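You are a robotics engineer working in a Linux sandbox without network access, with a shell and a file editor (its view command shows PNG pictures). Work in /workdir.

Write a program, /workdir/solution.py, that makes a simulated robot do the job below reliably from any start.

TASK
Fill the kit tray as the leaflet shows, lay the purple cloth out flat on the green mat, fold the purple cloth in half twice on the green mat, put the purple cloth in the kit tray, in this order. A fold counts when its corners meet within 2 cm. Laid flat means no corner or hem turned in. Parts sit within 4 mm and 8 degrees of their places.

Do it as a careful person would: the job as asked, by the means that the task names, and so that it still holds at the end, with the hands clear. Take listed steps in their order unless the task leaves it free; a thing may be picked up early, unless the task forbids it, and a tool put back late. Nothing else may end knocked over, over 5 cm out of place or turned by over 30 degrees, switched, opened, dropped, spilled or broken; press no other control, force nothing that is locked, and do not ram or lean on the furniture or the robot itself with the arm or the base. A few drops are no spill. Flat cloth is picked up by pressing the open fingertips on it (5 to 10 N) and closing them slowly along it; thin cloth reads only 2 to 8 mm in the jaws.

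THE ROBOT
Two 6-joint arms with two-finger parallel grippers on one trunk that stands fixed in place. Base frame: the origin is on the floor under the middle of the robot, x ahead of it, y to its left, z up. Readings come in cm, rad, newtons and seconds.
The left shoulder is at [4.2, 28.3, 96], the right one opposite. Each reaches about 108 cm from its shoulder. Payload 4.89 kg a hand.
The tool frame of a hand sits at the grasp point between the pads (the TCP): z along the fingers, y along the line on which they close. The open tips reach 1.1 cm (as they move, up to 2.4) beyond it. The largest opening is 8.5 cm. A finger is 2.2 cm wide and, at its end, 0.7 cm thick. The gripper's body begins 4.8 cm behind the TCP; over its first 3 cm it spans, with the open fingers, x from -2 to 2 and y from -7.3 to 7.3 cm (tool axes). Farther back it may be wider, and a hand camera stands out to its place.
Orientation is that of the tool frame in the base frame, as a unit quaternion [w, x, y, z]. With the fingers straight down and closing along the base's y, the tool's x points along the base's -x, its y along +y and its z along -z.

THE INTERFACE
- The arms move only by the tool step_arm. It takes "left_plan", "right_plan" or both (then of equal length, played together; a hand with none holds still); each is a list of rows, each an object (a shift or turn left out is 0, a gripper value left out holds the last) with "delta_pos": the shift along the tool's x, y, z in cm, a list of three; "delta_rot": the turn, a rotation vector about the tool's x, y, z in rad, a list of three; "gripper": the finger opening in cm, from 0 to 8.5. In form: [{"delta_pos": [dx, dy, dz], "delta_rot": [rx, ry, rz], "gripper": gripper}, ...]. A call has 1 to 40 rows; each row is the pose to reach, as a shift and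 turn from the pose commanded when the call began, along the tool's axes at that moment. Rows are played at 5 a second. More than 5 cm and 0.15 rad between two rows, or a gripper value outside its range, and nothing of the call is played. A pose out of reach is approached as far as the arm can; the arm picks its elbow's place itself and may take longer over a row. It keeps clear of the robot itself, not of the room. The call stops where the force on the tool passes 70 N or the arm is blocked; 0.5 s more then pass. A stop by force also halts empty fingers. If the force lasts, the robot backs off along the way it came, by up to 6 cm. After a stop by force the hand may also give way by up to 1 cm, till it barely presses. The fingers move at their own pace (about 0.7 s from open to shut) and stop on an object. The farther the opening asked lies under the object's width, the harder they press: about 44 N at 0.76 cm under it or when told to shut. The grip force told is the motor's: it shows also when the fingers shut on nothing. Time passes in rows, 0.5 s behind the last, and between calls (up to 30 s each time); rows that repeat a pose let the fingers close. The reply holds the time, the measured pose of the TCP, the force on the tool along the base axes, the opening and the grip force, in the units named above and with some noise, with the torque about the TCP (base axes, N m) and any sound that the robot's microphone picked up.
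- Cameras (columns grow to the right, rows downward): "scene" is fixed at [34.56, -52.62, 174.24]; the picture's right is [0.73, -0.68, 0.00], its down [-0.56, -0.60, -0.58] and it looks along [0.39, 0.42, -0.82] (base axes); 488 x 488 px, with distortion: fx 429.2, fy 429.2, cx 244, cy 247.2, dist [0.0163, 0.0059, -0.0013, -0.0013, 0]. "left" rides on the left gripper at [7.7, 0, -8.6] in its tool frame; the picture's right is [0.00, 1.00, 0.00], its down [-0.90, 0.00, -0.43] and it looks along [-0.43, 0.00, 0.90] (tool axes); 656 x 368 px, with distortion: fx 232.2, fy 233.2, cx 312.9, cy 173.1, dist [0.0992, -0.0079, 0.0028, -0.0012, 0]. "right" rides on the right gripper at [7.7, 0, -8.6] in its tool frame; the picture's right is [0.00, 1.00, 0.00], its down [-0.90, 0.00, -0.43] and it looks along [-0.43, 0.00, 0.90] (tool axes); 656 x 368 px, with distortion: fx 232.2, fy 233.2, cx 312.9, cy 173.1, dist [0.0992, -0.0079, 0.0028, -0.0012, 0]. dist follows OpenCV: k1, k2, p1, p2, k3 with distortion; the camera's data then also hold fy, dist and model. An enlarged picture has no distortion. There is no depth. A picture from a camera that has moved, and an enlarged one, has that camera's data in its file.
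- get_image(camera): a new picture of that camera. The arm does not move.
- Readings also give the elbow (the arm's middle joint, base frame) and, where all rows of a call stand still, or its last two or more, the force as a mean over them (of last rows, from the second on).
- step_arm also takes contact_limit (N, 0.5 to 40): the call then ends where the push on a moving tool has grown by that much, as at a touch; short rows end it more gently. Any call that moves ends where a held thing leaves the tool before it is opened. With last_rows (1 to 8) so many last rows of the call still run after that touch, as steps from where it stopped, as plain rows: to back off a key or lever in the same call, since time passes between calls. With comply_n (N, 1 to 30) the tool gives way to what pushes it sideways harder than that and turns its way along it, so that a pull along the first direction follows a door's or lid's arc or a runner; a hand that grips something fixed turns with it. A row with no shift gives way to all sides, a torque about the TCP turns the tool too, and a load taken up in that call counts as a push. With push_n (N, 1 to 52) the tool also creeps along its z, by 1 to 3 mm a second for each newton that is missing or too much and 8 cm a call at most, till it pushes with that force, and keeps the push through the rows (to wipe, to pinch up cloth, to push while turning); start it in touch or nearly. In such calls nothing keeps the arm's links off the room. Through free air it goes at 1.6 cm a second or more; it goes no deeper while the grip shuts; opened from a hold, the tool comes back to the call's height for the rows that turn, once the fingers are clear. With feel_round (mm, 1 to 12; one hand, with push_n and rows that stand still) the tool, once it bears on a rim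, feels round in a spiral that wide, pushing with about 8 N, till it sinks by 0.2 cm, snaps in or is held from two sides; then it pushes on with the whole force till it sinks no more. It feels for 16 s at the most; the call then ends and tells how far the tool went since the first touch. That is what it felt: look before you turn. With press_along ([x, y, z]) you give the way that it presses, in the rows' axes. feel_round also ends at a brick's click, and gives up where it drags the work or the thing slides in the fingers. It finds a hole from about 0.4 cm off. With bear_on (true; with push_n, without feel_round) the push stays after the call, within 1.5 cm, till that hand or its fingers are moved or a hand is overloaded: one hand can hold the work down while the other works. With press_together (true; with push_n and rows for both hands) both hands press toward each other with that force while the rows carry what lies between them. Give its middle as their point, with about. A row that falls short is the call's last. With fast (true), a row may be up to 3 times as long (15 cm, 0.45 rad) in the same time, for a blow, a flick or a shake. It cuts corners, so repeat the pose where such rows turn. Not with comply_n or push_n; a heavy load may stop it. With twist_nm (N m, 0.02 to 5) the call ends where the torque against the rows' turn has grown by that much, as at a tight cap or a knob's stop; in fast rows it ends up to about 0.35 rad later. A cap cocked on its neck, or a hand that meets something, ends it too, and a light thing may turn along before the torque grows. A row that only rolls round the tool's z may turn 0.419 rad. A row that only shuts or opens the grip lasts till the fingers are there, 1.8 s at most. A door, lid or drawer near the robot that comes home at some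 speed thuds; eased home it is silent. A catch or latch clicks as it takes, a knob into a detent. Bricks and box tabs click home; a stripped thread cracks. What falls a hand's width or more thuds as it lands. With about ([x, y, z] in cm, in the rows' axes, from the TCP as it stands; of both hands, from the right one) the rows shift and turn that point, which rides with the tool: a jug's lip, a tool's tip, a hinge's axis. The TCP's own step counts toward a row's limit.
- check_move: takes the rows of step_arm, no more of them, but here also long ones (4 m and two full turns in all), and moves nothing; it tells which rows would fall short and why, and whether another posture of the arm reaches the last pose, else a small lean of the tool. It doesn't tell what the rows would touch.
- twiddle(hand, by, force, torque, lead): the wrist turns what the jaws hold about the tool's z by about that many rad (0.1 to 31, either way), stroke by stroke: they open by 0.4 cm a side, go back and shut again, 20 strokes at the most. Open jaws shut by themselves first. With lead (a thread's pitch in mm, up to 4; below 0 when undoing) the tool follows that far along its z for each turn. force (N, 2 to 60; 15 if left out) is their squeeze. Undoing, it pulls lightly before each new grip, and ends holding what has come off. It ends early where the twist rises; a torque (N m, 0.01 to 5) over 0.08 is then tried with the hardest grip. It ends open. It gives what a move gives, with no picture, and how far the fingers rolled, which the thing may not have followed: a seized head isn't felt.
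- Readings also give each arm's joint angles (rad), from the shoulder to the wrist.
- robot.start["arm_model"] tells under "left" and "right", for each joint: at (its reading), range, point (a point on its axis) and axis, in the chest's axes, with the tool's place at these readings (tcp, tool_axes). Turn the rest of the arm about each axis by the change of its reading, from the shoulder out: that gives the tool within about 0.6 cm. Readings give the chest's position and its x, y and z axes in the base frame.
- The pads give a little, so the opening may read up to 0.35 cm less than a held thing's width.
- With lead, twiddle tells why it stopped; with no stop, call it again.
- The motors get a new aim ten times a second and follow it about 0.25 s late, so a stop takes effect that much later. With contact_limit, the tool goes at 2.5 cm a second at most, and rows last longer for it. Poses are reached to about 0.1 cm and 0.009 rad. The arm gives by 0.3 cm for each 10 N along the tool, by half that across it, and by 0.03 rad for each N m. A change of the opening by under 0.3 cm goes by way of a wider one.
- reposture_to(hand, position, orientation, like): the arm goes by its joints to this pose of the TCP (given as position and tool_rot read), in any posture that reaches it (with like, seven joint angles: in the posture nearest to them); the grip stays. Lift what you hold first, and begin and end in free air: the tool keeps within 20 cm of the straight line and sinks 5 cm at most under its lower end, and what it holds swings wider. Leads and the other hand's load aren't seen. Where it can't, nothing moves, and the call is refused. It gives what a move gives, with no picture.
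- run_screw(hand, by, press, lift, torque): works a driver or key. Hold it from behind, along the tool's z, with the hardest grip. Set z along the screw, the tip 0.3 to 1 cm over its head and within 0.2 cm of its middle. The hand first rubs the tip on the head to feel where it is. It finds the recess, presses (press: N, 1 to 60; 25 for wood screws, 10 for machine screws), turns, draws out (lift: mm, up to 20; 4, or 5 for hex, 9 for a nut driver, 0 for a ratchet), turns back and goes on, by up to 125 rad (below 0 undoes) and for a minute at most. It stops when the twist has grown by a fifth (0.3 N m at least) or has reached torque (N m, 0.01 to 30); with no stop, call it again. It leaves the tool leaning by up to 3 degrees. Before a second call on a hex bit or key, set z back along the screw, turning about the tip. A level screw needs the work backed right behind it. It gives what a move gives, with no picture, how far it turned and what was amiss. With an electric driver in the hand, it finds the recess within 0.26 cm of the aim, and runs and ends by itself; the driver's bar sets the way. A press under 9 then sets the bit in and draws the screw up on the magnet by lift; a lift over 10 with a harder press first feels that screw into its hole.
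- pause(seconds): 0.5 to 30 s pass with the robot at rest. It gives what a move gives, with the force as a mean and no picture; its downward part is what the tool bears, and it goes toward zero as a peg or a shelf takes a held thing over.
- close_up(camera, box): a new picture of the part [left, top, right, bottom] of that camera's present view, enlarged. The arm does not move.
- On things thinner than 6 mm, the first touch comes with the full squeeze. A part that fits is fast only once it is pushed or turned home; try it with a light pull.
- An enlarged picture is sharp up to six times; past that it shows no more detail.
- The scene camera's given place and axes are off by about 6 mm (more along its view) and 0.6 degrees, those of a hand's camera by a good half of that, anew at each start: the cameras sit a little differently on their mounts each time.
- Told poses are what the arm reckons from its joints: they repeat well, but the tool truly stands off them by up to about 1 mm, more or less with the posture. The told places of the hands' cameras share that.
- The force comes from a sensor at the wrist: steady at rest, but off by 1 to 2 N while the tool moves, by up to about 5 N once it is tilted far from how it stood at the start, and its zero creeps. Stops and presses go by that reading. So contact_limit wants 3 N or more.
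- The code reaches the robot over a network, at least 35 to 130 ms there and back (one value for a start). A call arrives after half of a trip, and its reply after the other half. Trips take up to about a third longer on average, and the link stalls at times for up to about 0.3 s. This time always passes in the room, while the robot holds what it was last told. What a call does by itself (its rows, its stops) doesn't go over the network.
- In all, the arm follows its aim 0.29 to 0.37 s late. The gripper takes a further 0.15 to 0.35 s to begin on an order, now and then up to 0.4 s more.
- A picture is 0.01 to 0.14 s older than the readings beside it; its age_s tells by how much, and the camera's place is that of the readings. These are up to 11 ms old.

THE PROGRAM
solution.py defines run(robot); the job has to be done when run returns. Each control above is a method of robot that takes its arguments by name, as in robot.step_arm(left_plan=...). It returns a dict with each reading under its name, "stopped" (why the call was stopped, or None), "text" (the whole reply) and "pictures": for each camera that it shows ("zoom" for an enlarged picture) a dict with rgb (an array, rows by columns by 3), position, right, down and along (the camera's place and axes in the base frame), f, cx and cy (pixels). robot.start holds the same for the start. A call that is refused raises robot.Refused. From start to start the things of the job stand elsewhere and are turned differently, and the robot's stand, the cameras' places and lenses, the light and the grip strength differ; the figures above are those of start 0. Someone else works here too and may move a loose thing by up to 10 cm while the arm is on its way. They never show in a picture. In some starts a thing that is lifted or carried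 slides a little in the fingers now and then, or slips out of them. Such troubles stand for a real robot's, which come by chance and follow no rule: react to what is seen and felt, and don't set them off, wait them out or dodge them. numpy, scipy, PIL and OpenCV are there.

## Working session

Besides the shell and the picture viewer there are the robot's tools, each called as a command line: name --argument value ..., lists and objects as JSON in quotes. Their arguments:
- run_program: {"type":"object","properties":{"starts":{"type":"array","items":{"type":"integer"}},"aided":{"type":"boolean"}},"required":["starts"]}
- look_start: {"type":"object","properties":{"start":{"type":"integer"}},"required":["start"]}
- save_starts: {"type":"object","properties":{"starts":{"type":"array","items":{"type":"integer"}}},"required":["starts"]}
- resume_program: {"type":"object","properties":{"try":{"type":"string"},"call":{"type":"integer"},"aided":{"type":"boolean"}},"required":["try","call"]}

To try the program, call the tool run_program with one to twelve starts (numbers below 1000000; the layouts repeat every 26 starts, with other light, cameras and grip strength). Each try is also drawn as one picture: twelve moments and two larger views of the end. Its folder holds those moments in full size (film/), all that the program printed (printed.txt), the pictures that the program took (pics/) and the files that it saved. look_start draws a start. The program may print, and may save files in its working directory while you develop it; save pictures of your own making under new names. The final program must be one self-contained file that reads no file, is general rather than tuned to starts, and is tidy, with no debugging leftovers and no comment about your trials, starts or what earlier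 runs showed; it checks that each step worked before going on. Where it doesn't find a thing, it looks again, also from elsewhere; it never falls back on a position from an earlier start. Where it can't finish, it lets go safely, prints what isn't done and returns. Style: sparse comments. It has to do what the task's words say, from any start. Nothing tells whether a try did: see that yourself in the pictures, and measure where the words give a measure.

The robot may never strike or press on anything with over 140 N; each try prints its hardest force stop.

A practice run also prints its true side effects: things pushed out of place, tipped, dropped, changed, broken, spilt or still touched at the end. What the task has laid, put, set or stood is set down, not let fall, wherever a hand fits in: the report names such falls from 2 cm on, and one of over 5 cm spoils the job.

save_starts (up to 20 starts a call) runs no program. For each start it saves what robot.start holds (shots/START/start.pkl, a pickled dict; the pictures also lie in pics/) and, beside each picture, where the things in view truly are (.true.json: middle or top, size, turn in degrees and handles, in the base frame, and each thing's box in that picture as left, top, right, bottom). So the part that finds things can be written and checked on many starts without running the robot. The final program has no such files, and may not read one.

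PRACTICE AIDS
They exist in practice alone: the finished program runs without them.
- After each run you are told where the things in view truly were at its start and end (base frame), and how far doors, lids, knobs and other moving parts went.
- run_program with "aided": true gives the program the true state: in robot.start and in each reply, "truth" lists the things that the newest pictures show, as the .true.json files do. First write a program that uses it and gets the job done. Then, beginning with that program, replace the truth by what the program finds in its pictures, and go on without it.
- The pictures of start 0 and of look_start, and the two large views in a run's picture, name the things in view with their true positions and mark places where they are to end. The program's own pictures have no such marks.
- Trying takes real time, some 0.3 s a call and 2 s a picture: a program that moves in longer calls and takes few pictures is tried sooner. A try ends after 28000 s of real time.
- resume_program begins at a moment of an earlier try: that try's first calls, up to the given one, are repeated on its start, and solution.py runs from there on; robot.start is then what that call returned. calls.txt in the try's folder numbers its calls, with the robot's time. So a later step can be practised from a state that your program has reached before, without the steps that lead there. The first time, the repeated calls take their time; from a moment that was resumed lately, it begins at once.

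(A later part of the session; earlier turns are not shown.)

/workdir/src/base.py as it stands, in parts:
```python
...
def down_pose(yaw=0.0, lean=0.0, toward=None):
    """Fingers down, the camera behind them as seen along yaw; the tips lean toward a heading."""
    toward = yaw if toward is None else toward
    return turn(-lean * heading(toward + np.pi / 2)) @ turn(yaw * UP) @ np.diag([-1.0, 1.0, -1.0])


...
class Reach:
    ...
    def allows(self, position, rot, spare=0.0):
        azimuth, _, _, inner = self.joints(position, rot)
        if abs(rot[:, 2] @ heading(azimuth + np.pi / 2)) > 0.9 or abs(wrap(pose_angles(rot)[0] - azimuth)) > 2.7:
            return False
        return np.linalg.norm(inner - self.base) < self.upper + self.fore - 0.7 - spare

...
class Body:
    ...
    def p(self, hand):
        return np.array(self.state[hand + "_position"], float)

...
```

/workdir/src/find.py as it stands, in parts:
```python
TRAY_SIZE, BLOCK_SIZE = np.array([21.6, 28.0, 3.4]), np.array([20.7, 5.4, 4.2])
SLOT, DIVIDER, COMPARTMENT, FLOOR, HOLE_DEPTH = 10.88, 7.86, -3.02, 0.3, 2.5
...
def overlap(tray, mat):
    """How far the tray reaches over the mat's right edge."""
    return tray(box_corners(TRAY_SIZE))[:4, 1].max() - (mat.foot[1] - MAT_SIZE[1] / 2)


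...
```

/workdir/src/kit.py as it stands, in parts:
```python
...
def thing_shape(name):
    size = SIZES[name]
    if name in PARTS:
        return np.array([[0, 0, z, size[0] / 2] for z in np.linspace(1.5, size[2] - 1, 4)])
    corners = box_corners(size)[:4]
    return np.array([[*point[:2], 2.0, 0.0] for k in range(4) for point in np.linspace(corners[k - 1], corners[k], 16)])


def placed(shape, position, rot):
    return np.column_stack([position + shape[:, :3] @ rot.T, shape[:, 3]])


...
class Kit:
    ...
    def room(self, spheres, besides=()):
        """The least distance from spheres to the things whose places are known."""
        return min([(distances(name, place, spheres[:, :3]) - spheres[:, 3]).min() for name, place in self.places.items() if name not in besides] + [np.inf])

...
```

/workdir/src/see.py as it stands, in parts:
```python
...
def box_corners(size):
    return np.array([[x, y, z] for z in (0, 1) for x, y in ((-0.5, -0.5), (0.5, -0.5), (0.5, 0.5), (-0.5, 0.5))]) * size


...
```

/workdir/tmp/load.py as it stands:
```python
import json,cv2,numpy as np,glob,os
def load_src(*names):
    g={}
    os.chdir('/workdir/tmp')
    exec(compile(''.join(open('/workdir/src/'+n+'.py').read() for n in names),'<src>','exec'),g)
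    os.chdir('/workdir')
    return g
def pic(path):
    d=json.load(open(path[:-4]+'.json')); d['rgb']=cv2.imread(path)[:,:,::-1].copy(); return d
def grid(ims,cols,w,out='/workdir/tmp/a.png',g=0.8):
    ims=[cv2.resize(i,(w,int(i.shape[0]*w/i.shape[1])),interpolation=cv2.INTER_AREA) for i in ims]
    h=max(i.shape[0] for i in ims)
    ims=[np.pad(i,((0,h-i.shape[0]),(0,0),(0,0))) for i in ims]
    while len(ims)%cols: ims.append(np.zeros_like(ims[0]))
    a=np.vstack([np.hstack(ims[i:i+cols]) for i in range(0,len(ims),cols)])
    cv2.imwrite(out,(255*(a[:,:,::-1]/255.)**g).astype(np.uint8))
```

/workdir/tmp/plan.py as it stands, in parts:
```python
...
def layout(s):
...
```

```bash
cd /workdir && cat src/cloth_see.py src/cloth_act.py
```

```text
def purple_mask(rgb):
    r, g, b = np.moveaxis(smooth(rgb) + 4, -1, 0)
    mask = cv2.morphologyEx(((b > 1.19 * g) & (r > g) & (b - g > 8)).astype(np.uint8), cv2.MORPH_OPEN, np.ones((3, 3), np.uint8))
    return cv2.morphologyEx(mask, cv2.MORPH_CLOSE, np.ones((3, 3), np.uint8))


class Outline:
    """The cloth's outline on the table, counter-clockwise, with its salient points."""

    def __init__(self, points):
        if cv2.contourArea(points.astype(np.float32), oriented=True) < 0:
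            points = points[::-1]
        run = np.concatenate([[0], np.cumsum(np.linalg.norm(np.diff(points, axis=0, append=points[:1]), axis=1))])
        even = np.arange(0, run[-1], 0.1)
        self.points = np.column_stack([np.interp(even, run[:-1], points[:, k], period=run[-1]) for k in (0, 1)])
        contour = self.points.astype(np.float32)
        moments = cv2.moments(contour)
        self.area = moments["m00"]
        self.centre = np.array([moments["m10"], moments["m01"]]) / self.area
        self.tips = self.find_tips()

    def find_tips(self):
        def sides(span):
            back, ahead = np.roll(self.points, span, 0) - self.points, np.roll(self.points, -span, 0) - self.points
            return np.arctan2(ahead[:, 1], ahead[:, 0]), np.arctan2(back[:, 1], back[:, 0])

        def opening(span):
            ahead, back = sides(span)
            return (back - ahead) % (2 * np.pi)

        wide, close = opening(40), opening(12)
        sharp = 0.6 * wide + 0.4 * close
        tips = []
        for i in np.flatnonzero((sharp == minimum_filter1d(sharp, 71, mode="wrap")) & (sharp < 2.65)):
            tips.append(SimpleNamespace(index=i, point=self.points[i], angle=wide[i], close=close[i], inward=heading(sides(40)[0][i] + wide[i] / 2)[:2]))
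        return tips

    def between(self, first, second):
        """How far the outline from one tip to the next lies outside their chord, point by point."""
        part = np.roll(self.points, -first.index, 0)[:(second.index - first.index) % len(self.points)]
        along = unit(second.point - first.point)
        return (part - first.point) @ np.array([along[1], -along[0]])

    def straight_run(self, tip, way):
        """A place shortly before the end of the straight side that leaves a tip, or None if it is short."""
        order = (tip.index + way * np.arange(min(320, len(self.points) // 2))) % len(self.points)
        part, count = self.points[order], 30
        for count in range(30, len(part), 5):
            along = unit(part[count] - part[10])
            if np.abs((part[10:count] - part[10]) @ np.array([along[1], -along[0]])).max() > 0.8:
                break
        if count < 160:
            return None
        along = way * unit(part[count - 25] - part[count - 60])
        return SimpleNamespace(index=order[count - 35], point=part[count - 35], inward=np.array([-along[1], along[0]]))

    def inside(self, point):
        return cv2.pointPolygonTest(self.points.astype(np.float32), (float(point[0]), float(point[1])), True)

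    def quad(self):
        """Corners of the four straight sides that fit best, and the outline's largest step off them."""
        corners = cv2.boxPoints(cv2.minAreaRect(self.points.astype(np.float32))).astype(float)
        if cv2.contourArea(corners.astype(np.float32), oriented=True) < 0:
            corners = corners[::-1]
        for _ in range(3):
            along = np.array([unit(v) for v in np.roll(corners, -1, 0) - corners])
            off = np.abs(np.einsum("nkj,kj->nk", self.points[:, None] - corners, along[:, ::-1] * [1, -1]))
            lines = []
            for k in range(4):
                near = self.points[off.argmin(1) == k]
                if len(near) < 20:
                    return corners, np.inf
                lines.append(cv2.fitLine(near.astype(np.float32), cv2.DIST_HUBER, 0.2, 0.01, 0.01).ravel().astype(float))
            for k in range(4):
                a, b = lines[k - 1], lines[k]
                steps = np.linalg.lstsq(np.column_stack([a[:2], -b[:2]]), b[2:] - a[2:], rcond=None)[0]
                corners[k] = a[2:] + steps[0] * a[:2]
        return corners, off.min(1).max()


def cloth_outline(camera, level):
    mask = purple_mask(camera.rgb)
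    contours = cv2.findContours(mask, cv2.RETR_EXTERNAL, cv2.CHAIN_APPROX_NONE)[0]
    if not contours:
        return None
    pixels = max(contours, key=cv2.contourArea)[:, 0].astype(float)
    if len(pixels) < 60:
        return None
    outline = Outline(camera.on_level(gaussian_filter1d(pixels, 1.2, axis=0, mode="wrap"), level)[:, :2])
    outline.whole = bool(np.all(pixels > 1) and np.all(pixels < np.array(mask.shape[::-1]) - 2))
    return outline if outline.area > 30 else None


SIDE = 29.5


def tip_goal(tip, rot, grip=None):
    return tip - tip_offset(rot), rot, grip


def bell(excess, width):
    return np.exp(-(max(excess, 0) / width) ** 2)


class ClothHands:
    """Looking at the cloth, pinching it up, carrying it and letting it go."""

    def __init__(self, body, mat, edge):
        self.body, self.mat, self.level, self.edge = body, mat[:2], mat[2], edge
        self.where = self.mat
        self.random = np.random.default_rng(0)

    def tip(self, hand):
        return self.body.p(hand) + tip_offset(self.body.r(hand))

    def yaw(self, hand):
        return pose_angles(self.body.r(hand))[0]

    def carried(self, hand, tip, yaw):
        reach = self.body.reach[hand]
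        rot = reach.leaning(tip, yaw, ahead=TIP, spare=1.0)
        return tip_goal(tip, down_pose(yaw, 0.95, reach.bearing(tip)) if rot is None else rot)

    def clearance(self, goals):
        return gap(*[self.body.reach[hand].spheres(*goals[hand][:2]) for hand in HANDS])

    def withdraw(self):
        body = self.body
        low = [hand for hand in HANDS if self.tip(hand)[2] < self.level + 13]
        if low:
            body.move({hand: [self.carried(hand, at(self.tip(hand) - 4 * body.r(hand)[:, 2], self.level + 14), self.yaw(hand))[:1] + (None, None)] for hand in low}, speed=24)
        body.go("right", REST["right"], down_pose(), speed=24)

    def look(self, name="look"):
        body = self.body
        self.withdraw()
        for _ in range(3):
            spot = np.array([self.mat[0] - 8, np.clip(self.where[1], 10, 45), self.level + 44])
            body.go("left", spot, body.reach["left"].leaning(spot, 0.0, 0.0, least=0.08), 8.5, speed=24)
            camera = body.picture("left")
            outline = cloth_outline(camera, self.level + 0.1)
            if outline is None:
                self.where = self.mat + [0, self.random.uniform(-10, 35)]
                continue
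            self.where = outline.centre
            if abs(np.clip(self.where[1], 10, 45) - spot[1]) < 14:
                break
        if outline is None:
            return None
        camera = body.close_up("left", np.column_stack([outline.points, np.full(len(outline.points), self.level)]), 14)
        outline = cloth_outline(camera, self.level + 0.1) or outline
        t = truth(body, 'purple cloth')  #DBG
        self.truth = t  #DBG
        self.picture = camera, outline, np.array([self.mat[0] - 2, outline.centre[1]])  #DBG
        say(body, name, t['own_corners'], t['lies_open'], t['top_z'], 'area', round(outline.area), 'off', round(outline.quad()[1], 2), hands=[])  #DBG
        return outline

    def note(self, name, marks=()):  #DBG
        save(name, draw_outline(*self.picture, marks=marks, own=self.truth['own_corners'], half=25))  #DBG

    def pinch_poses(self, hand, point, ridge, offs=(0, 15, -15, 30, -30, 45, -45, 60, -60), splays=(0.0,)):
        """(cost, orientation) of the ways to pinch up a ridge that runs along a heading."""
        reach, tip, found = self.body.reach[hand], at(point, self.level), []
        for off in np.radians(offs):
            for yaw in (wrap(ridge + off), wrap(ridge + off + np.pi)):
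                if abs(yaw) > 2.3:
                    continue
                ahead = yaw if np.cos(yaw - reach.bearing(tip)) > 0 else yaw + np.pi
                for splay in splays:
                    rot = reach.leaning(tip + 5 * UP, yaw, ahead + np.pi * (splay < 0), least=abs(splay), most=0.8, ahead=TIP, spare=1.0)
                    if rot is not None and reach.allows(tip - tip_offset(rot), rot):
                        found.append((abs(off) + 1.5 * np.arccos(-rot[2, 2]), rot))
        return found

    def press(self, hands, force):
        body = self.body
        for hand in hands:
            free = body.force(hand)
            for _ in range(4):
                body.step(**{hand + "_plan": [{}] * 3}, push_n=force)
                if (free - body.force(hand)) @ body.r(hand)[:, 2] > 0.55 * force:
                    break

    def come_down(self, grips, opening, height=0.6):
        """Bring the fingertips over their points; False if the way is barred."""
        goals = {hand: [tip_goal(at(point, self.level + z), rot, opening) for z in (10, 4)] for hand, (point, rot) in grips.items()}
        for hand in grips:
            if np.linalg.norm(self.tip(hand)[:2] - grips[hand][0]) < 4 and self.tip(hand)[2] < self.level + 10:
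                goals[hand][0] = goals[hand][1]
        return not (self.body.move(goals, speed=24)
                    or self.body.move({hand: [tip_goal(at(point, self.level + height), rot)] for hand, (point, rot) in grips.items()}, speed=12))

    def pinch(self, grips, opening=4.0):
        """Pinch the cloth up at (point, orientation) for each hand; gives the hands that hold it."""
        body = self.body
        if not self.come_down(grips, opening):
            say(body, 'barred')  #DBG
            return []
        self.press(grips, 6)
        rows = [{"gripper": float(width), "delta_pos": [0.03 * (i % 2), 0, 0]} for i, width in enumerate(np.linspace(opening, 0, 13)[1:])]
        if body.step(**{hand + "_plan": rows + [{}] * 3 for hand in grips}, push_n=6):
            body.step(**{hand + "_plan": [{"gripper": 0.0}] for hand in grips})
        body.move({hand: [(body.p(hand) + 2 * UP, None, 0.0)] for hand in grips}, speed=6)
        say(body, 'pinched', [np.round(np.degrees([pose_angles(r)[0], np.arccos(-r[2, 2])])).tolist() for _, r in grips.values()], hands=grips)  #DBG
        return self.holding(grips)

    def holding(self, hands=HANDS):
        return [hand for hand in hands if 0.08 < self.body.opening(hand) < 2.0]

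    def pinch_firmly(self, grips, inwards, opening=4.0):
        """Pinch, and where a hand stays empty try again a little farther in."""
        held = self.pinch(grips, opening)
        for deeper in (0.6, 1.5):
            if len(held) < len(grips) and not self.body.state["stopped"]:
                held += self.pinch({hand: (point + deeper * inwards[hand], rot) for hand, (point, rot) in grips.items() if hand not in held}, opening)
        return held

    def carry(self, goals, **options):
        stopped = self.body.move(goals, **options)
        if stopped:  #DBG
            say(self.body, 'carry')  #DBG
        if len(self.holding(goals)) < len(goals) or (stopped and "contact_limit" not in options):
            raise Slipped

    def let_go(self, hands, opening=4.5):
        body = self.body
        if hands:
            body.step(**{hand + "_plan": [{"gripper": opening}] for hand in hands})
            body.move({hand: [(body.p(hand) - 5 * body.r(hand)[:, 2], None, None)] for hand in hands}, speed=12)

    def draw_out(self, hand):
        """Hang the cloth from one hand and draw it out along the table."""
        side, x, lane = OUTWARD[hand], self.mat[0] - 3, self.mat[1] - (0 if hand == "left" else -6)
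        yaw = np.clip(self.yaw(hand), -1.0, 1.0)
        start = self.tip(hand)
        path = [self.carried(hand, at(start, max(start[2], self.level + 20)), self.yaw(hand))]
        path += [self.carried(hand, np.array([x, lane + side * y, self.level + z]), yaw) for y, z in ((-14, 44), (-15, 40), (-5, 32), (12, 12), (27, 1.5))]
        self.carry({hand: path}, speed=20)
        self.let_go([hand])
        self.where = np.array([x, lane + side * 10])

    def set_down(self):
        """After a mishap, put whatever still hangs from the hands back on the table."""
        body, held = self.body, self.holding()
        say(body, 'set down', held)  #DBG
        if len(held) == 2:
            middle = (self.tip("left") + self.tip("right")) / 2
            body.move({hand: [(body.p(hand) + at(self.mat - [5, 0], z) - middle, None, None) for z in (max(middle[2], self.level + 5), self.level + 3)] for hand in held}, speed=15)
            return self.let_go(held)
        for hand in set(HANDS) - set(held):
            body.move({hand: [(body.p(hand) + 6 * UP, None, 4.5), (REST[hand], down_pose(), None)]}, speed=24)
        for hand in held:
            try:
                self.draw_out(hand)
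            except Slipped:
                body.go(hand, *self.carried(hand, at(self.mat - [5, 0], self.level + 3), 0.0))
                self.let_go([hand])


class Spreader(ClothHands):
    """Opens the cloth out: whatever trails when it is drawn over the table is one of its corners."""

    def __init__(self, *arguments):
        super().__init__(*arguments)
        self.trail, self.released, self.failed = None, [], []
        self.wide, self.inset = 8.0, 6.0

    def corner_chance(self, tip, outline):
        shape = bell(tip.angle - 1.70, 0.3) * bell(tip.close - 2.0, 0.4) * bell(1.4 - tip.angle, 0.4)
        if self.trail is None:
            return 0.6 * shape
        depths = outline.points @ self.trail
        trailing = np.clip((-tip.inward @ self.trail - 0.4) / 0.25, 0, 1) * np.clip(((tip.point @ self.trail - depths.min()) / np.ptp(depths) - 0.4) / 0.2, 0, 1)
        return 0.55 * shape + 0.45 * trailing

    def doubt(self, point):
        return 0.6 * sum(np.linalg.norm(point - failed) < 4 for failed in self.failed)

    def usable_tips(self, outline):
        tips = [tip for tip in outline.tips if tip.point[0] > self.edge + 1.0 and (tip.point + 2.8 * tip.inward)[0] > self.edge + 2.5]
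        for tip in tips:
            tip.chance, tip.grip = self.corner_chance(tip, outline), tip.point + 2.8 * tip.inward
        return tips

    def pairs(self, outline):
        """(worth, first, second) for the places, in counter-clockwise order, that may share a hem."""
        tips, found = self.usable_tips(outline), []
        couples = [(first, second) for first in tips for second in tips if first is not second]
        for tip in tips:
            for way in (1, -1):
                end = outline.straight_run(tip, way) if tip.chance > 0.4 else None
                if end is not None and end.point[0] > self.edge + 3:
                    end.chance, end.grip = 0.0, end.point + 2.0 * end.inward
                    couples.append((tip, end)[::way])
        for first, second in couples:
            length, off = np.linalg.norm(second.point - first.point), outline.between(first, second)
            if length < 12 or off.max() > 4:
                continue
            straight, share = bell(np.abs(off).max() - 0.5, 1.2), min(length / SIDE, 1.0)
            worth = first.chance * second.chance * (1.7 * (1 - straight) + 3.0 * straight * bell(abs(length - SIDE + 0.2) - 1.2, 1.5))
            worth += max(first.chance, second.chance) * (0.4 + 0.9 * straight * share) + 0.4 * share
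            worth -= 0.25 * max(length - SIDE - 2, 0) + 0.12 * off.max() + self.doubt(first.grip) + self.doubt(second.grip)
            if len(self.released) == 2 and all(min(np.linalg.norm(tip.grip - point) for point in self.released) < 7 for tip in (first, second)):
                worth -= 1.2
            found.append((worth + self.random.normal(0, 0.05), first, second))
        return sorted(found, key=lambda pair: -pair[0])

    def plan_pair(self, first, second):
        """The cheapest way to take two places with the two hands, or None."""
        best = None
        for tips, way in (((second, first), 1), ((first, second), -1)):
            swing = wrap(np.pi / 2 - angle_of(tips[0].grip - tips[1].grip))
            if abs(swing) > 1.9:
                continue
            options = []
            for hand, tip in zip(HANDS, tips):
                poses = self.pinch_poses(hand, tip.grip, angle_of(tip.inward), splays=(0.0, 0.4, -0.4, 0.7))
                poses = [(cost + 0.5 * max(abs(pose_angles(rot)[0] + swing) - 0.8, 0), rot) for cost, rot in poses]
                options.append(sorted(poses, key=lambda pose: pose[0])[:14])
            half = np.linalg.norm(tips[0].grip - tips[1].grip) / 2
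            for cost, rots in sorted(((a[0] + b[0], (a[1], b[1])) for a in options[0] for b in options[1]), key=lambda both: both[0]):
                grips = {hand: (tip.grip, rot) for hand, tip, rot in zip(HANDS, tips, rots)}
                yaws = np.clip([pose_angles(rot)[0] + swing for rot in rots], -2.0, 2.0)
                hanging = {hand: goals[0] for hand, goals in self.pair_path([(at(self.mat - [10, 0], self.level + 30), np.pi / 2, half, yaws)]).items()}
                if self.clearance({hand: tip_goal(at(point, self.level), rot) for hand, (point, rot) in grips.items()}) > 1.5 and self.clearance(hanging) > 0.5:
                    cost += 0.4 * abs(swing) + 0.3 * (way < 0)
                    if best is None or cost < best.cost:
                        square = [wrap(-OUTWARD[hand] * np.pi * (2 + way) / 4 - angle_of(tip.inward) - swing) for hand, tip in zip(HANDS, tips)]
                        best = SimpleNamespace(cost=cost, grips=grips, way=way, yaws=yaws, square_yaws=np.clip(yaws + np.clip(square, -1.2, 1.2), -2.0, 2.0),
                                               inwards={hand: tip.inward for hand, tip in zip(HANDS, tips)})
                    break
        return best

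    def pair_path(self, stations):
        """Both hands' goals for stations of (middle, heading to the left hand, half span, yaws)."""
        return {hand: [self.carried(hand, middle + OUTWARD[hand] * half * heading(angle), yaws[k]) for middle, angle, half, yaws in stations] for k, hand in enumerate(HANDS)}

    def pair_now(self):
        left, right = self.tip("left"), self.tip("right")
        return (left + right) / 2, np.pi / 2 + wrap(angle_of(left - right) - np.pi / 2), np.linalg.norm(left - right) / 2, np.array([self.yaw(hand) for hand in HANDS])

    def shake_out(self, outline):
        choices = []
        for tip in self.usable_tips(outline):
            worth = 3 * tip.chance + np.linalg.norm(tip.point - outline.centre) / 10 - 2 * self.doubt(tip.grip) + self.random.normal(0, 0.1)
            for hand in HANDS:
                choices += [(0.4 * cost + 0.2 * abs(pose_angles(rot)[0]) + 0.5 * (hand == "right") - worth, hand, tip, rot)
                            for cost, rot in self.pinch_poses(hand, tip.grip, angle_of(tip.inward))]
        if not choices:
            choices = [(cost, hand, SimpleNamespace(grip=outline.centre, inward=np.array([-1.0, 0.0])), rot) for hand in HANDS for cost, rot in self.pinch_poses(hand, outline.centre, 0.0)]
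        _, hand, tip, rot = min(choices, key=lambda choice: choice[0])
        self.note('one', [tip.grip])  #DBG
        if hand == "right":
            self.body.go("left", REST["left"], down_pose(), speed=24)
        if not self.pinch_firmly({hand: (tip.grip, rot)}, {hand: tip.inward}):
            self.failed.append(tip.grip)
            return self.let_go([hand])
        self.draw_out(hand)
        self.trail, self.released, self.failed = np.array([0.0, -OUTWARD[hand]]), [], []

    def spread(self, plan):
        """Lift the cloth by two places, draw it taut between them and pull it over the table."""
        body = self.body
        held = self.pinch_firmly(plan.grips, plan.inwards)
        if len(held) < 2:
            self.failed += [point for hand, (point, _) in plan.grips.items() if hand not in held]
            return self.let_go(HANDS)
        middle, angle, half, yaws = self.pair_now()
        half -= 0.3
        low, hang = middle + 5 * UP, at(self.mat - [10, 0], self.level + 32)
        goals = self.pair_path([(low + t * (hang - low), angle + t * (np.pi / 2 - angle), half, yaws + t * (plan.yaws - yaws)) for t in (0.33, 0.67, 1.0)])
        self.carry({hand: [(body.p(hand) + 5 * UP, None, None)] + goals[hand] for hand in HANDS}, speed=18)
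        self.carry({hand: [(body.p(hand) + OUTWARD[hand] * (20 - half) * heading(np.pi / 2), None, None)] for hand in HANDS}, speed=2.5, contact_limit=4)
        half = self.pair_now()[2] - 0.4
        whole = 22.5 < 2 * half < 27
        yaws = plan.square_yaws if whole else plan.yaws
        say(body, 'taut', round(half * 2, 1), truth(body, 'purple cloth')['own_corners'], hands=[])  #DBG

        def draw(path):
            self.carry(self.pair_path([(np.array([x, self.mat[1], self.level + z]), np.pi / 2, half, yaws) for x, z in path]), speed=15)

        edge = self.edge
        if plan.way > 0:
            end = edge + 17 if whole else next((x for x in np.arange(edge + 34, edge + 17, -1) if self.both_reach(x, half, yaws)), edge + 17)
            draw([(edge - 4.5, 31), (edge - 4.5, 20), (edge + 4.5, 9), (edge + 12.5, 4), (end, 3)])
        else:
            far = next((x for x in np.arange(edge + 34, edge + 22, -1) if self.both_reach(x, half, yaws, 30, 0.95)), edge + 22)
            if whole:
                draw([(far, 31), (far - 1, 28), (far - 7, 24.5), (edge + 5, 3)])
            else:
                draw([(far - 6, 40), (far, 36), (far - 3, 29), (far - 9, 24.5), (far - 19, 15), (edge - 5, 4), (edge, 7), (edge + 8, 3)])
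        say(body, 'laid', plan.way, whole)  #DBG
        self.trail, self.released, self.failed = np.array([-plan.way, 0.0]), [self.tip(hand)[:2] for hand in HANDS], []
        self.let_go(HANDS, 5.0)
        self.where = self.mat

    def both_reach(self, x, half, yaws, height=3, most=0.65):
        return all(self.body.reach[hand].leaning(np.array([x, self.mat[1] + OUTWARD[hand] * half, self.level + height]), yaw, most=most, ahead=TIP, spare=1.0) is not None
                   for hand, yaw in zip(HANDS, yaws))

    def slide(self, start, ahead, end, new_ahead):
        """Pull the cloth along the table under the pressed tips of one open hand, turning a heading into another."""
        body, options = self.body, []
        for hand in HANDS:
            for turned in (0, np.pi):
                yaws, reach = wrap(ahead + turned) + np.array([0, wrap(new_ahead - ahead)]), body.reach[hand]
                back = np.pi * (np.cos(yaws[1] - reach.bearing(end)) < 0)
                for lean in np.arange(0, 0.9, 0.03):
                    rots = [down_pose(yaw, lean, yaw + back) for yaw in yaws]
                    if all(reach.allows(at(point, self.level + z) - tip_offset(rot), rot, 1.0) for point, rot in zip((start, end), rots) for z in (0, 4)):
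                        options.append((lean + 0.1 * abs(yaws[1]) + 0.05 * (hand == "right"), hand, rots))
                        break
        if not options:
            return
        _, hand, rots = min(options, key=lambda option: option[0])
        if hand == "right":
            body.go("left", REST["left"], down_pose(), speed=24)
        if self.come_down({hand: (start, rots[0])}, self.wide, 0.3):
            self.press([hand], 8)
            body.go(hand, body.p(hand) + at(end - start, 0) + tip_offset(rots[0]) - tip_offset(rots[1]), rots[1], speed=5, push_n=8)
            say(body, 'slid', hands=[hand])  #DBG
            body.go(hand, body.p(hand) - 4 * body.r(hand)[:, 2], speed=10)
        self.released = [point + end - start for point in self.released]
        self.where = self.mat

    def centre_on_mat(self, first, second):
        """Slide the cloth by the hem between two corners, given counter-clockwise, to its place on the mat."""
        outward = angle_of(second - first) - np.pi / 2
        square, start = outward - wrap(outward, np.pi / 2), (first + second) / 2 - self.inset * heading(outward)[:2]
        self.note('slide', [start])  #DBG
        self.slide(start, outward, self.mat - [0.5, 0] + (SIDE / 2 - self.inset) * heading(square)[:2], square)

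    def pull_in(self, outline):
        """If the cloth hangs over the table's edge and its far side is no use, slide it on."""
        if outline.points[:, 0].min() > self.edge + 0.7:
            return False
        corners = [outline.points[np.argmax(outline.points @ [1, side])] for side in (-1, 1)]
        width, depth = np.linalg.norm(corners[0] - corners[1]), np.mean(corners, 0)[0] - self.edge
        square = abs(width - SIDE) < 1.5 and outline.area > 0.93 * width * min(depth, SIDE) and outline.quad()[1] < 2.5
        if width < 16 or depth > 31 or not (square or self.trail is None or self.trail[0] < 0):
            return False
        self.centre_on_mat(*corners)
        return True

    def is_flat(self, outline):
        corners, off = outline.quad()
        sides = np.linalg.norm(corners - np.roll(corners, 1, 0), axis=1)
        return off < 0.8 and outline.area > 0.955 * SIDE ** 2 and np.abs(sides - SIDE).max() < 1.2 and all(outline.inside(corner) > -1.0 for corner in corners)

    def lay_flat(self, rounds=8):
        """Gives the outline of the cloth lying flat on the mat, or None."""
        best, stale, slides = 0.0, 0, 0
        for _ in range(rounds):
            outline = self.look()
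            if outline is None:
                return None
            if self.is_flat(outline):
                corners = outline.quad()[0]
                if np.abs(corners - self.mat).max() < 17.5:
                    self.note('flat')  #DBG
                    return outline
                k = np.argmax([(corners[k - 1] + corners[k]) @ (self.mat - outline.centre) for k in range(4)])
                self.centre_on_mat(corners[k - 1], corners[k])
                continue
            if slides < 2 and self.pull_in(outline):
                slides += 1
                continue
            best, stale, slides = max(best, outline.area), 0 if outline.area > best + 25 else stale + 1, 0
            choice = None
            if stale < 4 and (self.trail is not None or outline.area > 0.45 * SIDE ** 2):
                for worth, first, second in self.pairs(outline)[:6]:
                    plan = self.plan_pair(first, second) if choice is None or worth > choice[0] else None
                    log('   pair', round(worth, 2), np.round([first.chance, second.chance], 2), np.round(first.point), np.round(second.point), plan and round(plan.cost, 2))  #DBG
                    if plan is not None and worth - 0.25 * plan.cost > (0.2 if choice is None else choice[0]):
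                        choice = worth - 0.25 * plan.cost, plan
            try:
                if choice is None:
                    best, stale = 0.0, 0
                    self.shake_out(outline)
                else:
                    self.note('two' + '-+'[choice[1].way > 0], [point for point, _ in choice[1].grips.values()])  #DBG
                    self.spread(choice[1])
            except Slipped:
                self.set_down()
                self.trail, self.released, self.failed = None, [], []
        self.look()  #DBG
        self.note('end')  #DBG
        return None
```

```bash
cd /workdir && cat tmp/plan.py src/t_kit.py src/t_unfold.py
```

```text
import sys,pickle,time; sys.path.insert(0,'/workdir/tmp')
from load import *
g=load_src('base','dbg','see','find','kit'); globals().update(g)
np.set_printoptions(precision=1,suppress=True,linewidth=170)
def layout(s):
    T={}
    for f in glob.glob(f'shots/{s}/pics/*.true.json'):
        for x in json.load(open(f))['things']: T[x['name']+('_top' if 'top' in x else '')]=x
    st=pickle.load(open(f'shots/{s}/start.pkl','rb'))
    b=Body(SimpleNamespace(start=st)); m=np.array(T['green mat_top']['top'])
    k=Kit(b,Place(m-[0,0,.2]),m[0]-20.5)
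    for n,full in NAMES.items(): k.places[n]=Place(at(T[full]['centre'],74),np.radians(T[full]['yaw']) if n in('tray','block') else 0.0)
    k.places['tray']=resting(k.places['tray'],k.mat)
    def mv(goal):
        tray=k.places['tray']; p=k.wall_grip(tray,goal); out.append(f"tray{(goal.foot-tray.foot)[:2]} wall{tray.local(p[0][0])[:2]} lean{np.degrees(np.arccos(-p[0][1][2,2])):.0f} n{len(p)}"+(f" sw{np.degrees(pose_angles(p[2][1])[0]-pose_angles(p[0][1])[0]):.0f}" if len(p)>2 else '')); k.note('tray',resting(goal,k.mat))
    k.move_tray=mv; k.locate=lambda n,o=():k.places[n]
    return k
def pack(k,n):
    for _ in range(3):
        g=k.direct_grip(n,k.places[n])
        if g: 
            if g.cost>0: out.append(f'{n}:{g.cost:.1f}')
            break
        g,st=k.staging(n,k.places[n]); out.append(f"{n} stage{(st.foot-k.places[n].foot)[:2]} {np.degrees(wrap(st.yaw-k.places[n].yaw)):.0f}° lean{np.degrees(g.lean):.0f} c{g.cost:.1f}"); k.places[n]=st
    k.places[n]=k.target(n); k.packed.append(n)
if __name__=='__main__':
  for s in range(26):
    out=[]; k=layout(s); t=time.time(); home=k.places['tray']
    try:
        k.ready_tray(); pack(k,'block')
        while k.loose(): pack(k,min(k.loose(), key=lambda name: min([grip.cost for grip in k.grips(name, k.places[name])] + [50])))
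        k.clear_mat(); k.move_tray(home)
    except Stuck as e: out.append('STUCK '+str(e))
    print(s,' | '.join(out),round(time.time()-t,1))

def run(robot):
    prepare(robot)
    b = Body(robot)
    mat, edge = survey(b)
    say(b, 'survey', np.round(mat.foot, 2), round(mat.yaw, 3), edge, round(mat.error, 2), mat.count, hands=[])
    kit = Kit(b, mat, edge)
    try:
        kit.fill()
        kit.clear_mat()
        kit.put_tray_back()
        kit.rise()
        b.go('right', REST['right'], down_pose())
        print('done', b.state['time_s'])
    except Stuck as e:
        print('stuck', e)

def run(robot):
    prepare(robot)
    b = Body(robot)
    mat = np.array(truth(b, 'green mat')['top'])
    w = Spreader(b, mat + [0, 2, 0], mat[0] - 20.5)
    w.random = np.random.default_rng(int(robot.start['pictures']['scene']['rgb'].sum()))
    w.where = np.array(truth(b, 'purple cloth')['centre'])[:2]
    o = w.lay_flat()
    print('flat' if o else 'not flat', b.state['time_s'])
```

View /workdir/start0/pics/000_scene.png

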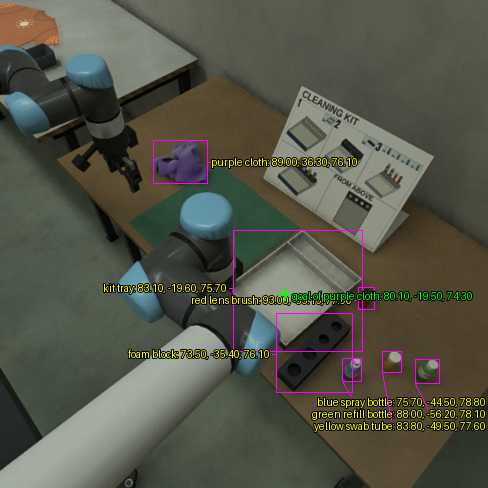

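```bash
cd /workdir && cat > tmp/t14.py <<'EOF'
import sys; sys.path.insert(0,'/workdir/tmp')
import plan
from plan import *
for s in range(26):
    k=layout(s); tray=k.places['tray']
    print(s,'mat',k.mat.foot[:2],'tray',tray.foot[:2],round(np.degrees(tray.yaw)),'block',k.places['block'].foot[:2], 'holes r',[round(np.linalg.norm(tray([x,SLOT,0])[:2]-[6,-42]),1) for x in (-7.6,7.82)], 'overlap',round(overlap(tray,k.mat),1), 'near', round(tray(box_corners(TRAY_SIZE))[:,0].min()-k.edge,1))
k=layout(24); tray=k.places['tray']
print({n:p.foot for n,p in k.places.items()})
for shift in sorted((np.array([x, y, 0]) for x in np.arange(-18, 0.1) for y in np.arange(-10, 4.1)), key=np.linalg.norm):
    if all(k.reach.allows(tray([x, SLOT, 13.5]) + shift, down_pose(), 1.5 if shift.any() else 0.3) for x in (-7.6, 7.82)):
        outline = placed(thing_shape("tray"), tray.foot + shift, tray.axes)
        r=k.room(outline, ["tray"])
        if r>0.3: print(shift, outline[:,0].min()-k.edge, r)
EOF
python3 tmp/t14.py
```

```text
0 mat [81.5 11.5] tray [ 83.1 -19.6] -91 block [ 73.5 -35.4] holes r [np.float64(93.0), np.float64(89.0)] overlap -2.1 near 7.9
1 mat [81.5 -3.5] tray [ 84.  -22.9] 103 block [ 75.9 -53.7] holes r [np.float64(69.7), np.float64(70.0)] overlap 12.3 near 6.9
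2 mat [81.5 11.5] tray [ 82.8 -11.1] 114 block [ 89.3 -39.9] holes r [np.float64(72.6), np.float64(72.0)] overlap 11.0 near 4.6
3 mat [81.5  1.5] tray [ 78.3 -19.9] -176 block [ 84.4 -50.6] holes r [np.float64(81.5), np.float64(66.1)] overlap 11.3 near 5.5
4 mat [81.5  6.5] tray [ 80.1 -14.8] 177 block [ 77.  -37.9] holes r [np.float64(82.7), np.float64(67.8)] overlap 11.2 near 7.6
5 mat [81.5 11.5] tray [81.2 -8.5] 110 block [ 86.5 -37.7] holes r [np.float64(71.3), np.float64(72.5)] overlap 12.9 near 3.4
6 mat [81.5  1.5] tray [ 81.6 -23.1] 176 block [ 87.8 -43.1] holes r [np.float64(82.8), np.float64(67.6)] overlap 8.1 near 8.8
7 mat [81.5 11.5] tray [ 84.6 -15.1] 99 block [ 85.  -50.7] holes r [np.float64(71.3), np.float64(74.3)] overlap 4.3 near 8.1
8 mat [86.5 -3.5] tray [ 92.2 -25. ] 104 block [ 88.5 -46.5] holes r [np.float64(77.8), np.float64(76.9)] overlap 10.4 near 10.0
9 mat [86.5 -3.5] tray [ 86. -27.] 146 block [108.1 -55.8] holes r [np.float64(80.2), np.float64(68.2)] overlap 12.1 near 3.2
10 mat [81.5 11.5] tray [ 80.8 -15.5] -90 block [ 94.9 -37.6] holes r [np.float64(92.2), np.float64(87.7)] overlap 1.8 near 5.8
11 mat [81.5  6.5] tray [ 82.8 -16.5] -127 block [ 88.7 -40.3] holes r [np.float64(93.5), np.float64(81.8)] overlap 12.0 near 4.1
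12 mat [86.5 11.5] tray [ 91.4 -17. ] 76 block [ 69.8 -36.9] holes r [np.float64(75.8), np.float64(84.4)] overlap 3.4 near 9.2
13 mat [81.5  6.5] tray [ 87.  -13.3] 0 block [ 79.3 -53.4] holes r [np.float64(83.4), np.float64(97.2)] overlap 12.2 near 15.2
14 mat [81.5 -3.5] tray [ 78.1 -26.5] -177 block [ 93.5 -48.6] holes r [np.float64(80.4), np.float64(65.0)] overlap 9.5 near 5.6
15 mat [81.5 11.5] tray [ 85.4 -10.5] 139 block [ 76.7 -54. ] holes r [np.float64(80.1), np.float64(72.2)] overlap 13.7 near 7.1
16 mat [81.5 11.5] tray [ 77.8 -11.9] -173 block [ 97.5 -27.1] holes r [np.float64(83.2), np.float64(67.9)] overlap 9.8 near 4.4
17 mat [81.5  6.5] tray [ 84.8 -20.5] 75 block [ 78.4 -42.1] holes r [np.float64(68.5), np.float64(77.2)] overlap 5.1 near 7.5
18 mat [81.5 11.5] tray [ 81.1 -12.2] -115 block [ 78.7 -38.7] holes r [np.float64(93.8), np.float64(83.6)] overlap 10.0 near 2.8
19 mat [81.5  1.5] tray [ 83.8 -26.2] 173 block [ 82.5 -46. ] holes r [np.float64(84.1), np.float64(69.0)] overlap 5.5 near 10.4
20 mat [81.5  1.5] tray [ 88.7 -22.4] -67 block [ 70.8 -50.8] holes r [np.float64(94.9), np.float64(97.2)] overlap 9.5 near 10.6
21 mat [81.5 16.5] tray [81.1 -4.6] 93 block [ 88.3 -26.5] holes r [np.float64(70.9), np.float64(77.9)] overlap 8.4 near 5.6
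22 mat [81.5  6.5] tray [ 85.1 -15.5] -107 block [ 92.5 -41.9] holes r [np.float64(96.7), np.float64(88.6)] overlap 10.4 near 7.6
23 mat [81.5 16.5] tray [86.1 -3.1] 150 block [ 78.4 -29.2] holes r [np.float64(85.2), np.float64(75.7)] overlap 15.9 near 8.7
24 mat [86.5 16.5] tray [ 84.5 -14.5] -90 block [ 93.  -30.8] holes r [np.float64(96.0), np.float64(91.5)] overlap -2.2 near 4.5
25 mat [86.5 11.5] tray [ 85.3 -16.8] 177 block [ 88.1 -37.2] holes r [np.float64(87.4), np.float64(72.4)] overlap 4.2 near 7.8
{'tray': array([ 84.5, -14.5,  74. ]), 'block': array([ 93. , -30.8,  74. ]), 'blue': array([ 88.7, -38.5,  74. ]), 'green': array([ 70.3, -30.9,  74. ]), 'yellow': array([ 84.6, -49.3,  74. ]), 'red': array([100.6, -43.7,  74. ])}
[-8.  0.  0.] -3.5 1.9113017843003388
[-8. -1.  0.] -3.5 0.9142239053611947
[-9.  0.  0.] -4.5 1.9859535805009116
[-9. -1.  0.] -4.5 0.9897588824091659
[-9.  1.  0.] -4.5 2.982148278592657
[-9.  2.  0.] -4.5 3.9783429766844023
[-10.   0.   0.] -5.5 1.9083722997021082
[-10.  -1.   0.] -5.5 0.9085483359966396
[-10.   1.   0.] -5.5 2.9083173124159547
[-10.   2.   0.] -5.5 3.908290463249426
[-10.   3.   0.] -5.5 4.908274554316869
[-10.   4.   0.] -5.5 5.9082640306593035
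[-11.   0.   0.] -6.5 1.9743328148012234
[-11.  -1.   0.] -6.5 0.9781381167094776
[-11.   1.   0.] -6.5 2.9705275128929687
[-11.   2.   0.] -6.5 3.966722210984714
[-11.   3.   0.] -6.5 4.962916909076459
[-11.   4.   0.] -6.5 5.959111607168205
[-12.   0.   0.] -7.5 1.914745600184662
[-12.  -1.   0.] -7.5 0.921860053369529
[-12.   1.   0.] -7.5 2.9125032993723066
[-12.   2.   0.] -7.5 3.911406425351707
[-12.   3.   0.] -7.5 4.910756049704634
[-12.   4.   0.] -7.5 5.910325687738259
[-13.   0.   0.] -8.5 1.962712049101535
[-13.  -1.   0.] -8.5 0.9665173510097893
[-13.   1.   0.] -8.5 2.9589067471932804
[-13.   2.   0.] -8.5 3.9551014452850257
[-13.   3.   0.] -8.5 4.951296143376771
[-13.   4.   0.] -8.5 5.947490841468517
[-14.   0.   0.] -9.5 1.9303295439220438
[-14.  -1.   0.] -9.5 0.9538067900315226
[-14.   1.   0.] -9.5 2.9227721265207007
[-14.   2.   0.] -9.5 3.9190587720770895
[-14.   3.   0.] -9.5 4.916853304138983
[-14.   4.   0.] -9.5 5.9153927316663
[-15.   0.   0.] -10.5 1.9510912834018477
[-15.  -1.   0.] -10.5 0.9548965853101019
[-15.   1.   0.] -10.5 2.947285981493593
[-15.   2.   0.] -10.5 3.9434806795853383
[-15.   3.   0.] -10.5 4.9396753776770845
[-15.   4.   0.] -10.5 5.93587007576883
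[-16.   0.   0.] -11.5 1.9549038693515344
[-16.  -1.   0.] -11.5 1.0026087885997963
[-16.   1.   0.] -11.5 2.939060035765457
[-16.  -2.   0.] -11.5 0.4150894295801315
[-16.   2.   0.] -11.5 3.931221012517828
[-16.  -3.   0.] -11.5 0.32793368683247337
[-16.   3.   0.] -11.5 4.9265528927120785
[-16.   4.   0.] -11.5 5.923457449844457
[-17.   0.   0.] -12.5 2.381398727375116
[-17.  -1.   0.] -12.5 1.6895665548642267
[-17.   1.   0.] -12.5 3.2384386136179684
[-17.  -2.   0.] -12.5 1.4112841276718768
[-17.   2.   0.] -12.5 4.159796799075637
[-17.  -3.   0.] -12.5 1.0999999999999979
[-17.   3.   0.] -12.5 5.110805627787851
[-17.   4.   0.] -12.5 6.07756192238763
[-18.   0.   0.] -13.5 3.085525993908016
[-18.  -1.   0.] -13.5 2.5892172376326403
[-18.   1.   0.] -13.5 3.7864093036160393
[-18.  -2.   0.] -13.5 2.2028517538663506
[-18.   2.   0.] -13.5 4.599273874204291
[-18.  -3.   0.] -13.5 1.2406406388125961
[-18.   3.   0.] -13.5 5.474462980545781
[-18.  -4.   0.] -13.5 0.3196458751941591
[-18.   4.   0.] -13.5 6.386405067077584
[-17.  -8.   0.] -12.5 0.8999999999999986
[-17.  -9.   0.] -12.5 0.9921722911387233
[-18.  -8.   0.] -13.5 1.051687894533953
[-17. -10.   0.] -12.5 0.9650467248038677
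[-18.  -9.   0.] -13.5 1.9729507327774256
[-18. -10.   0.] -13.5 1.96124416931888
```

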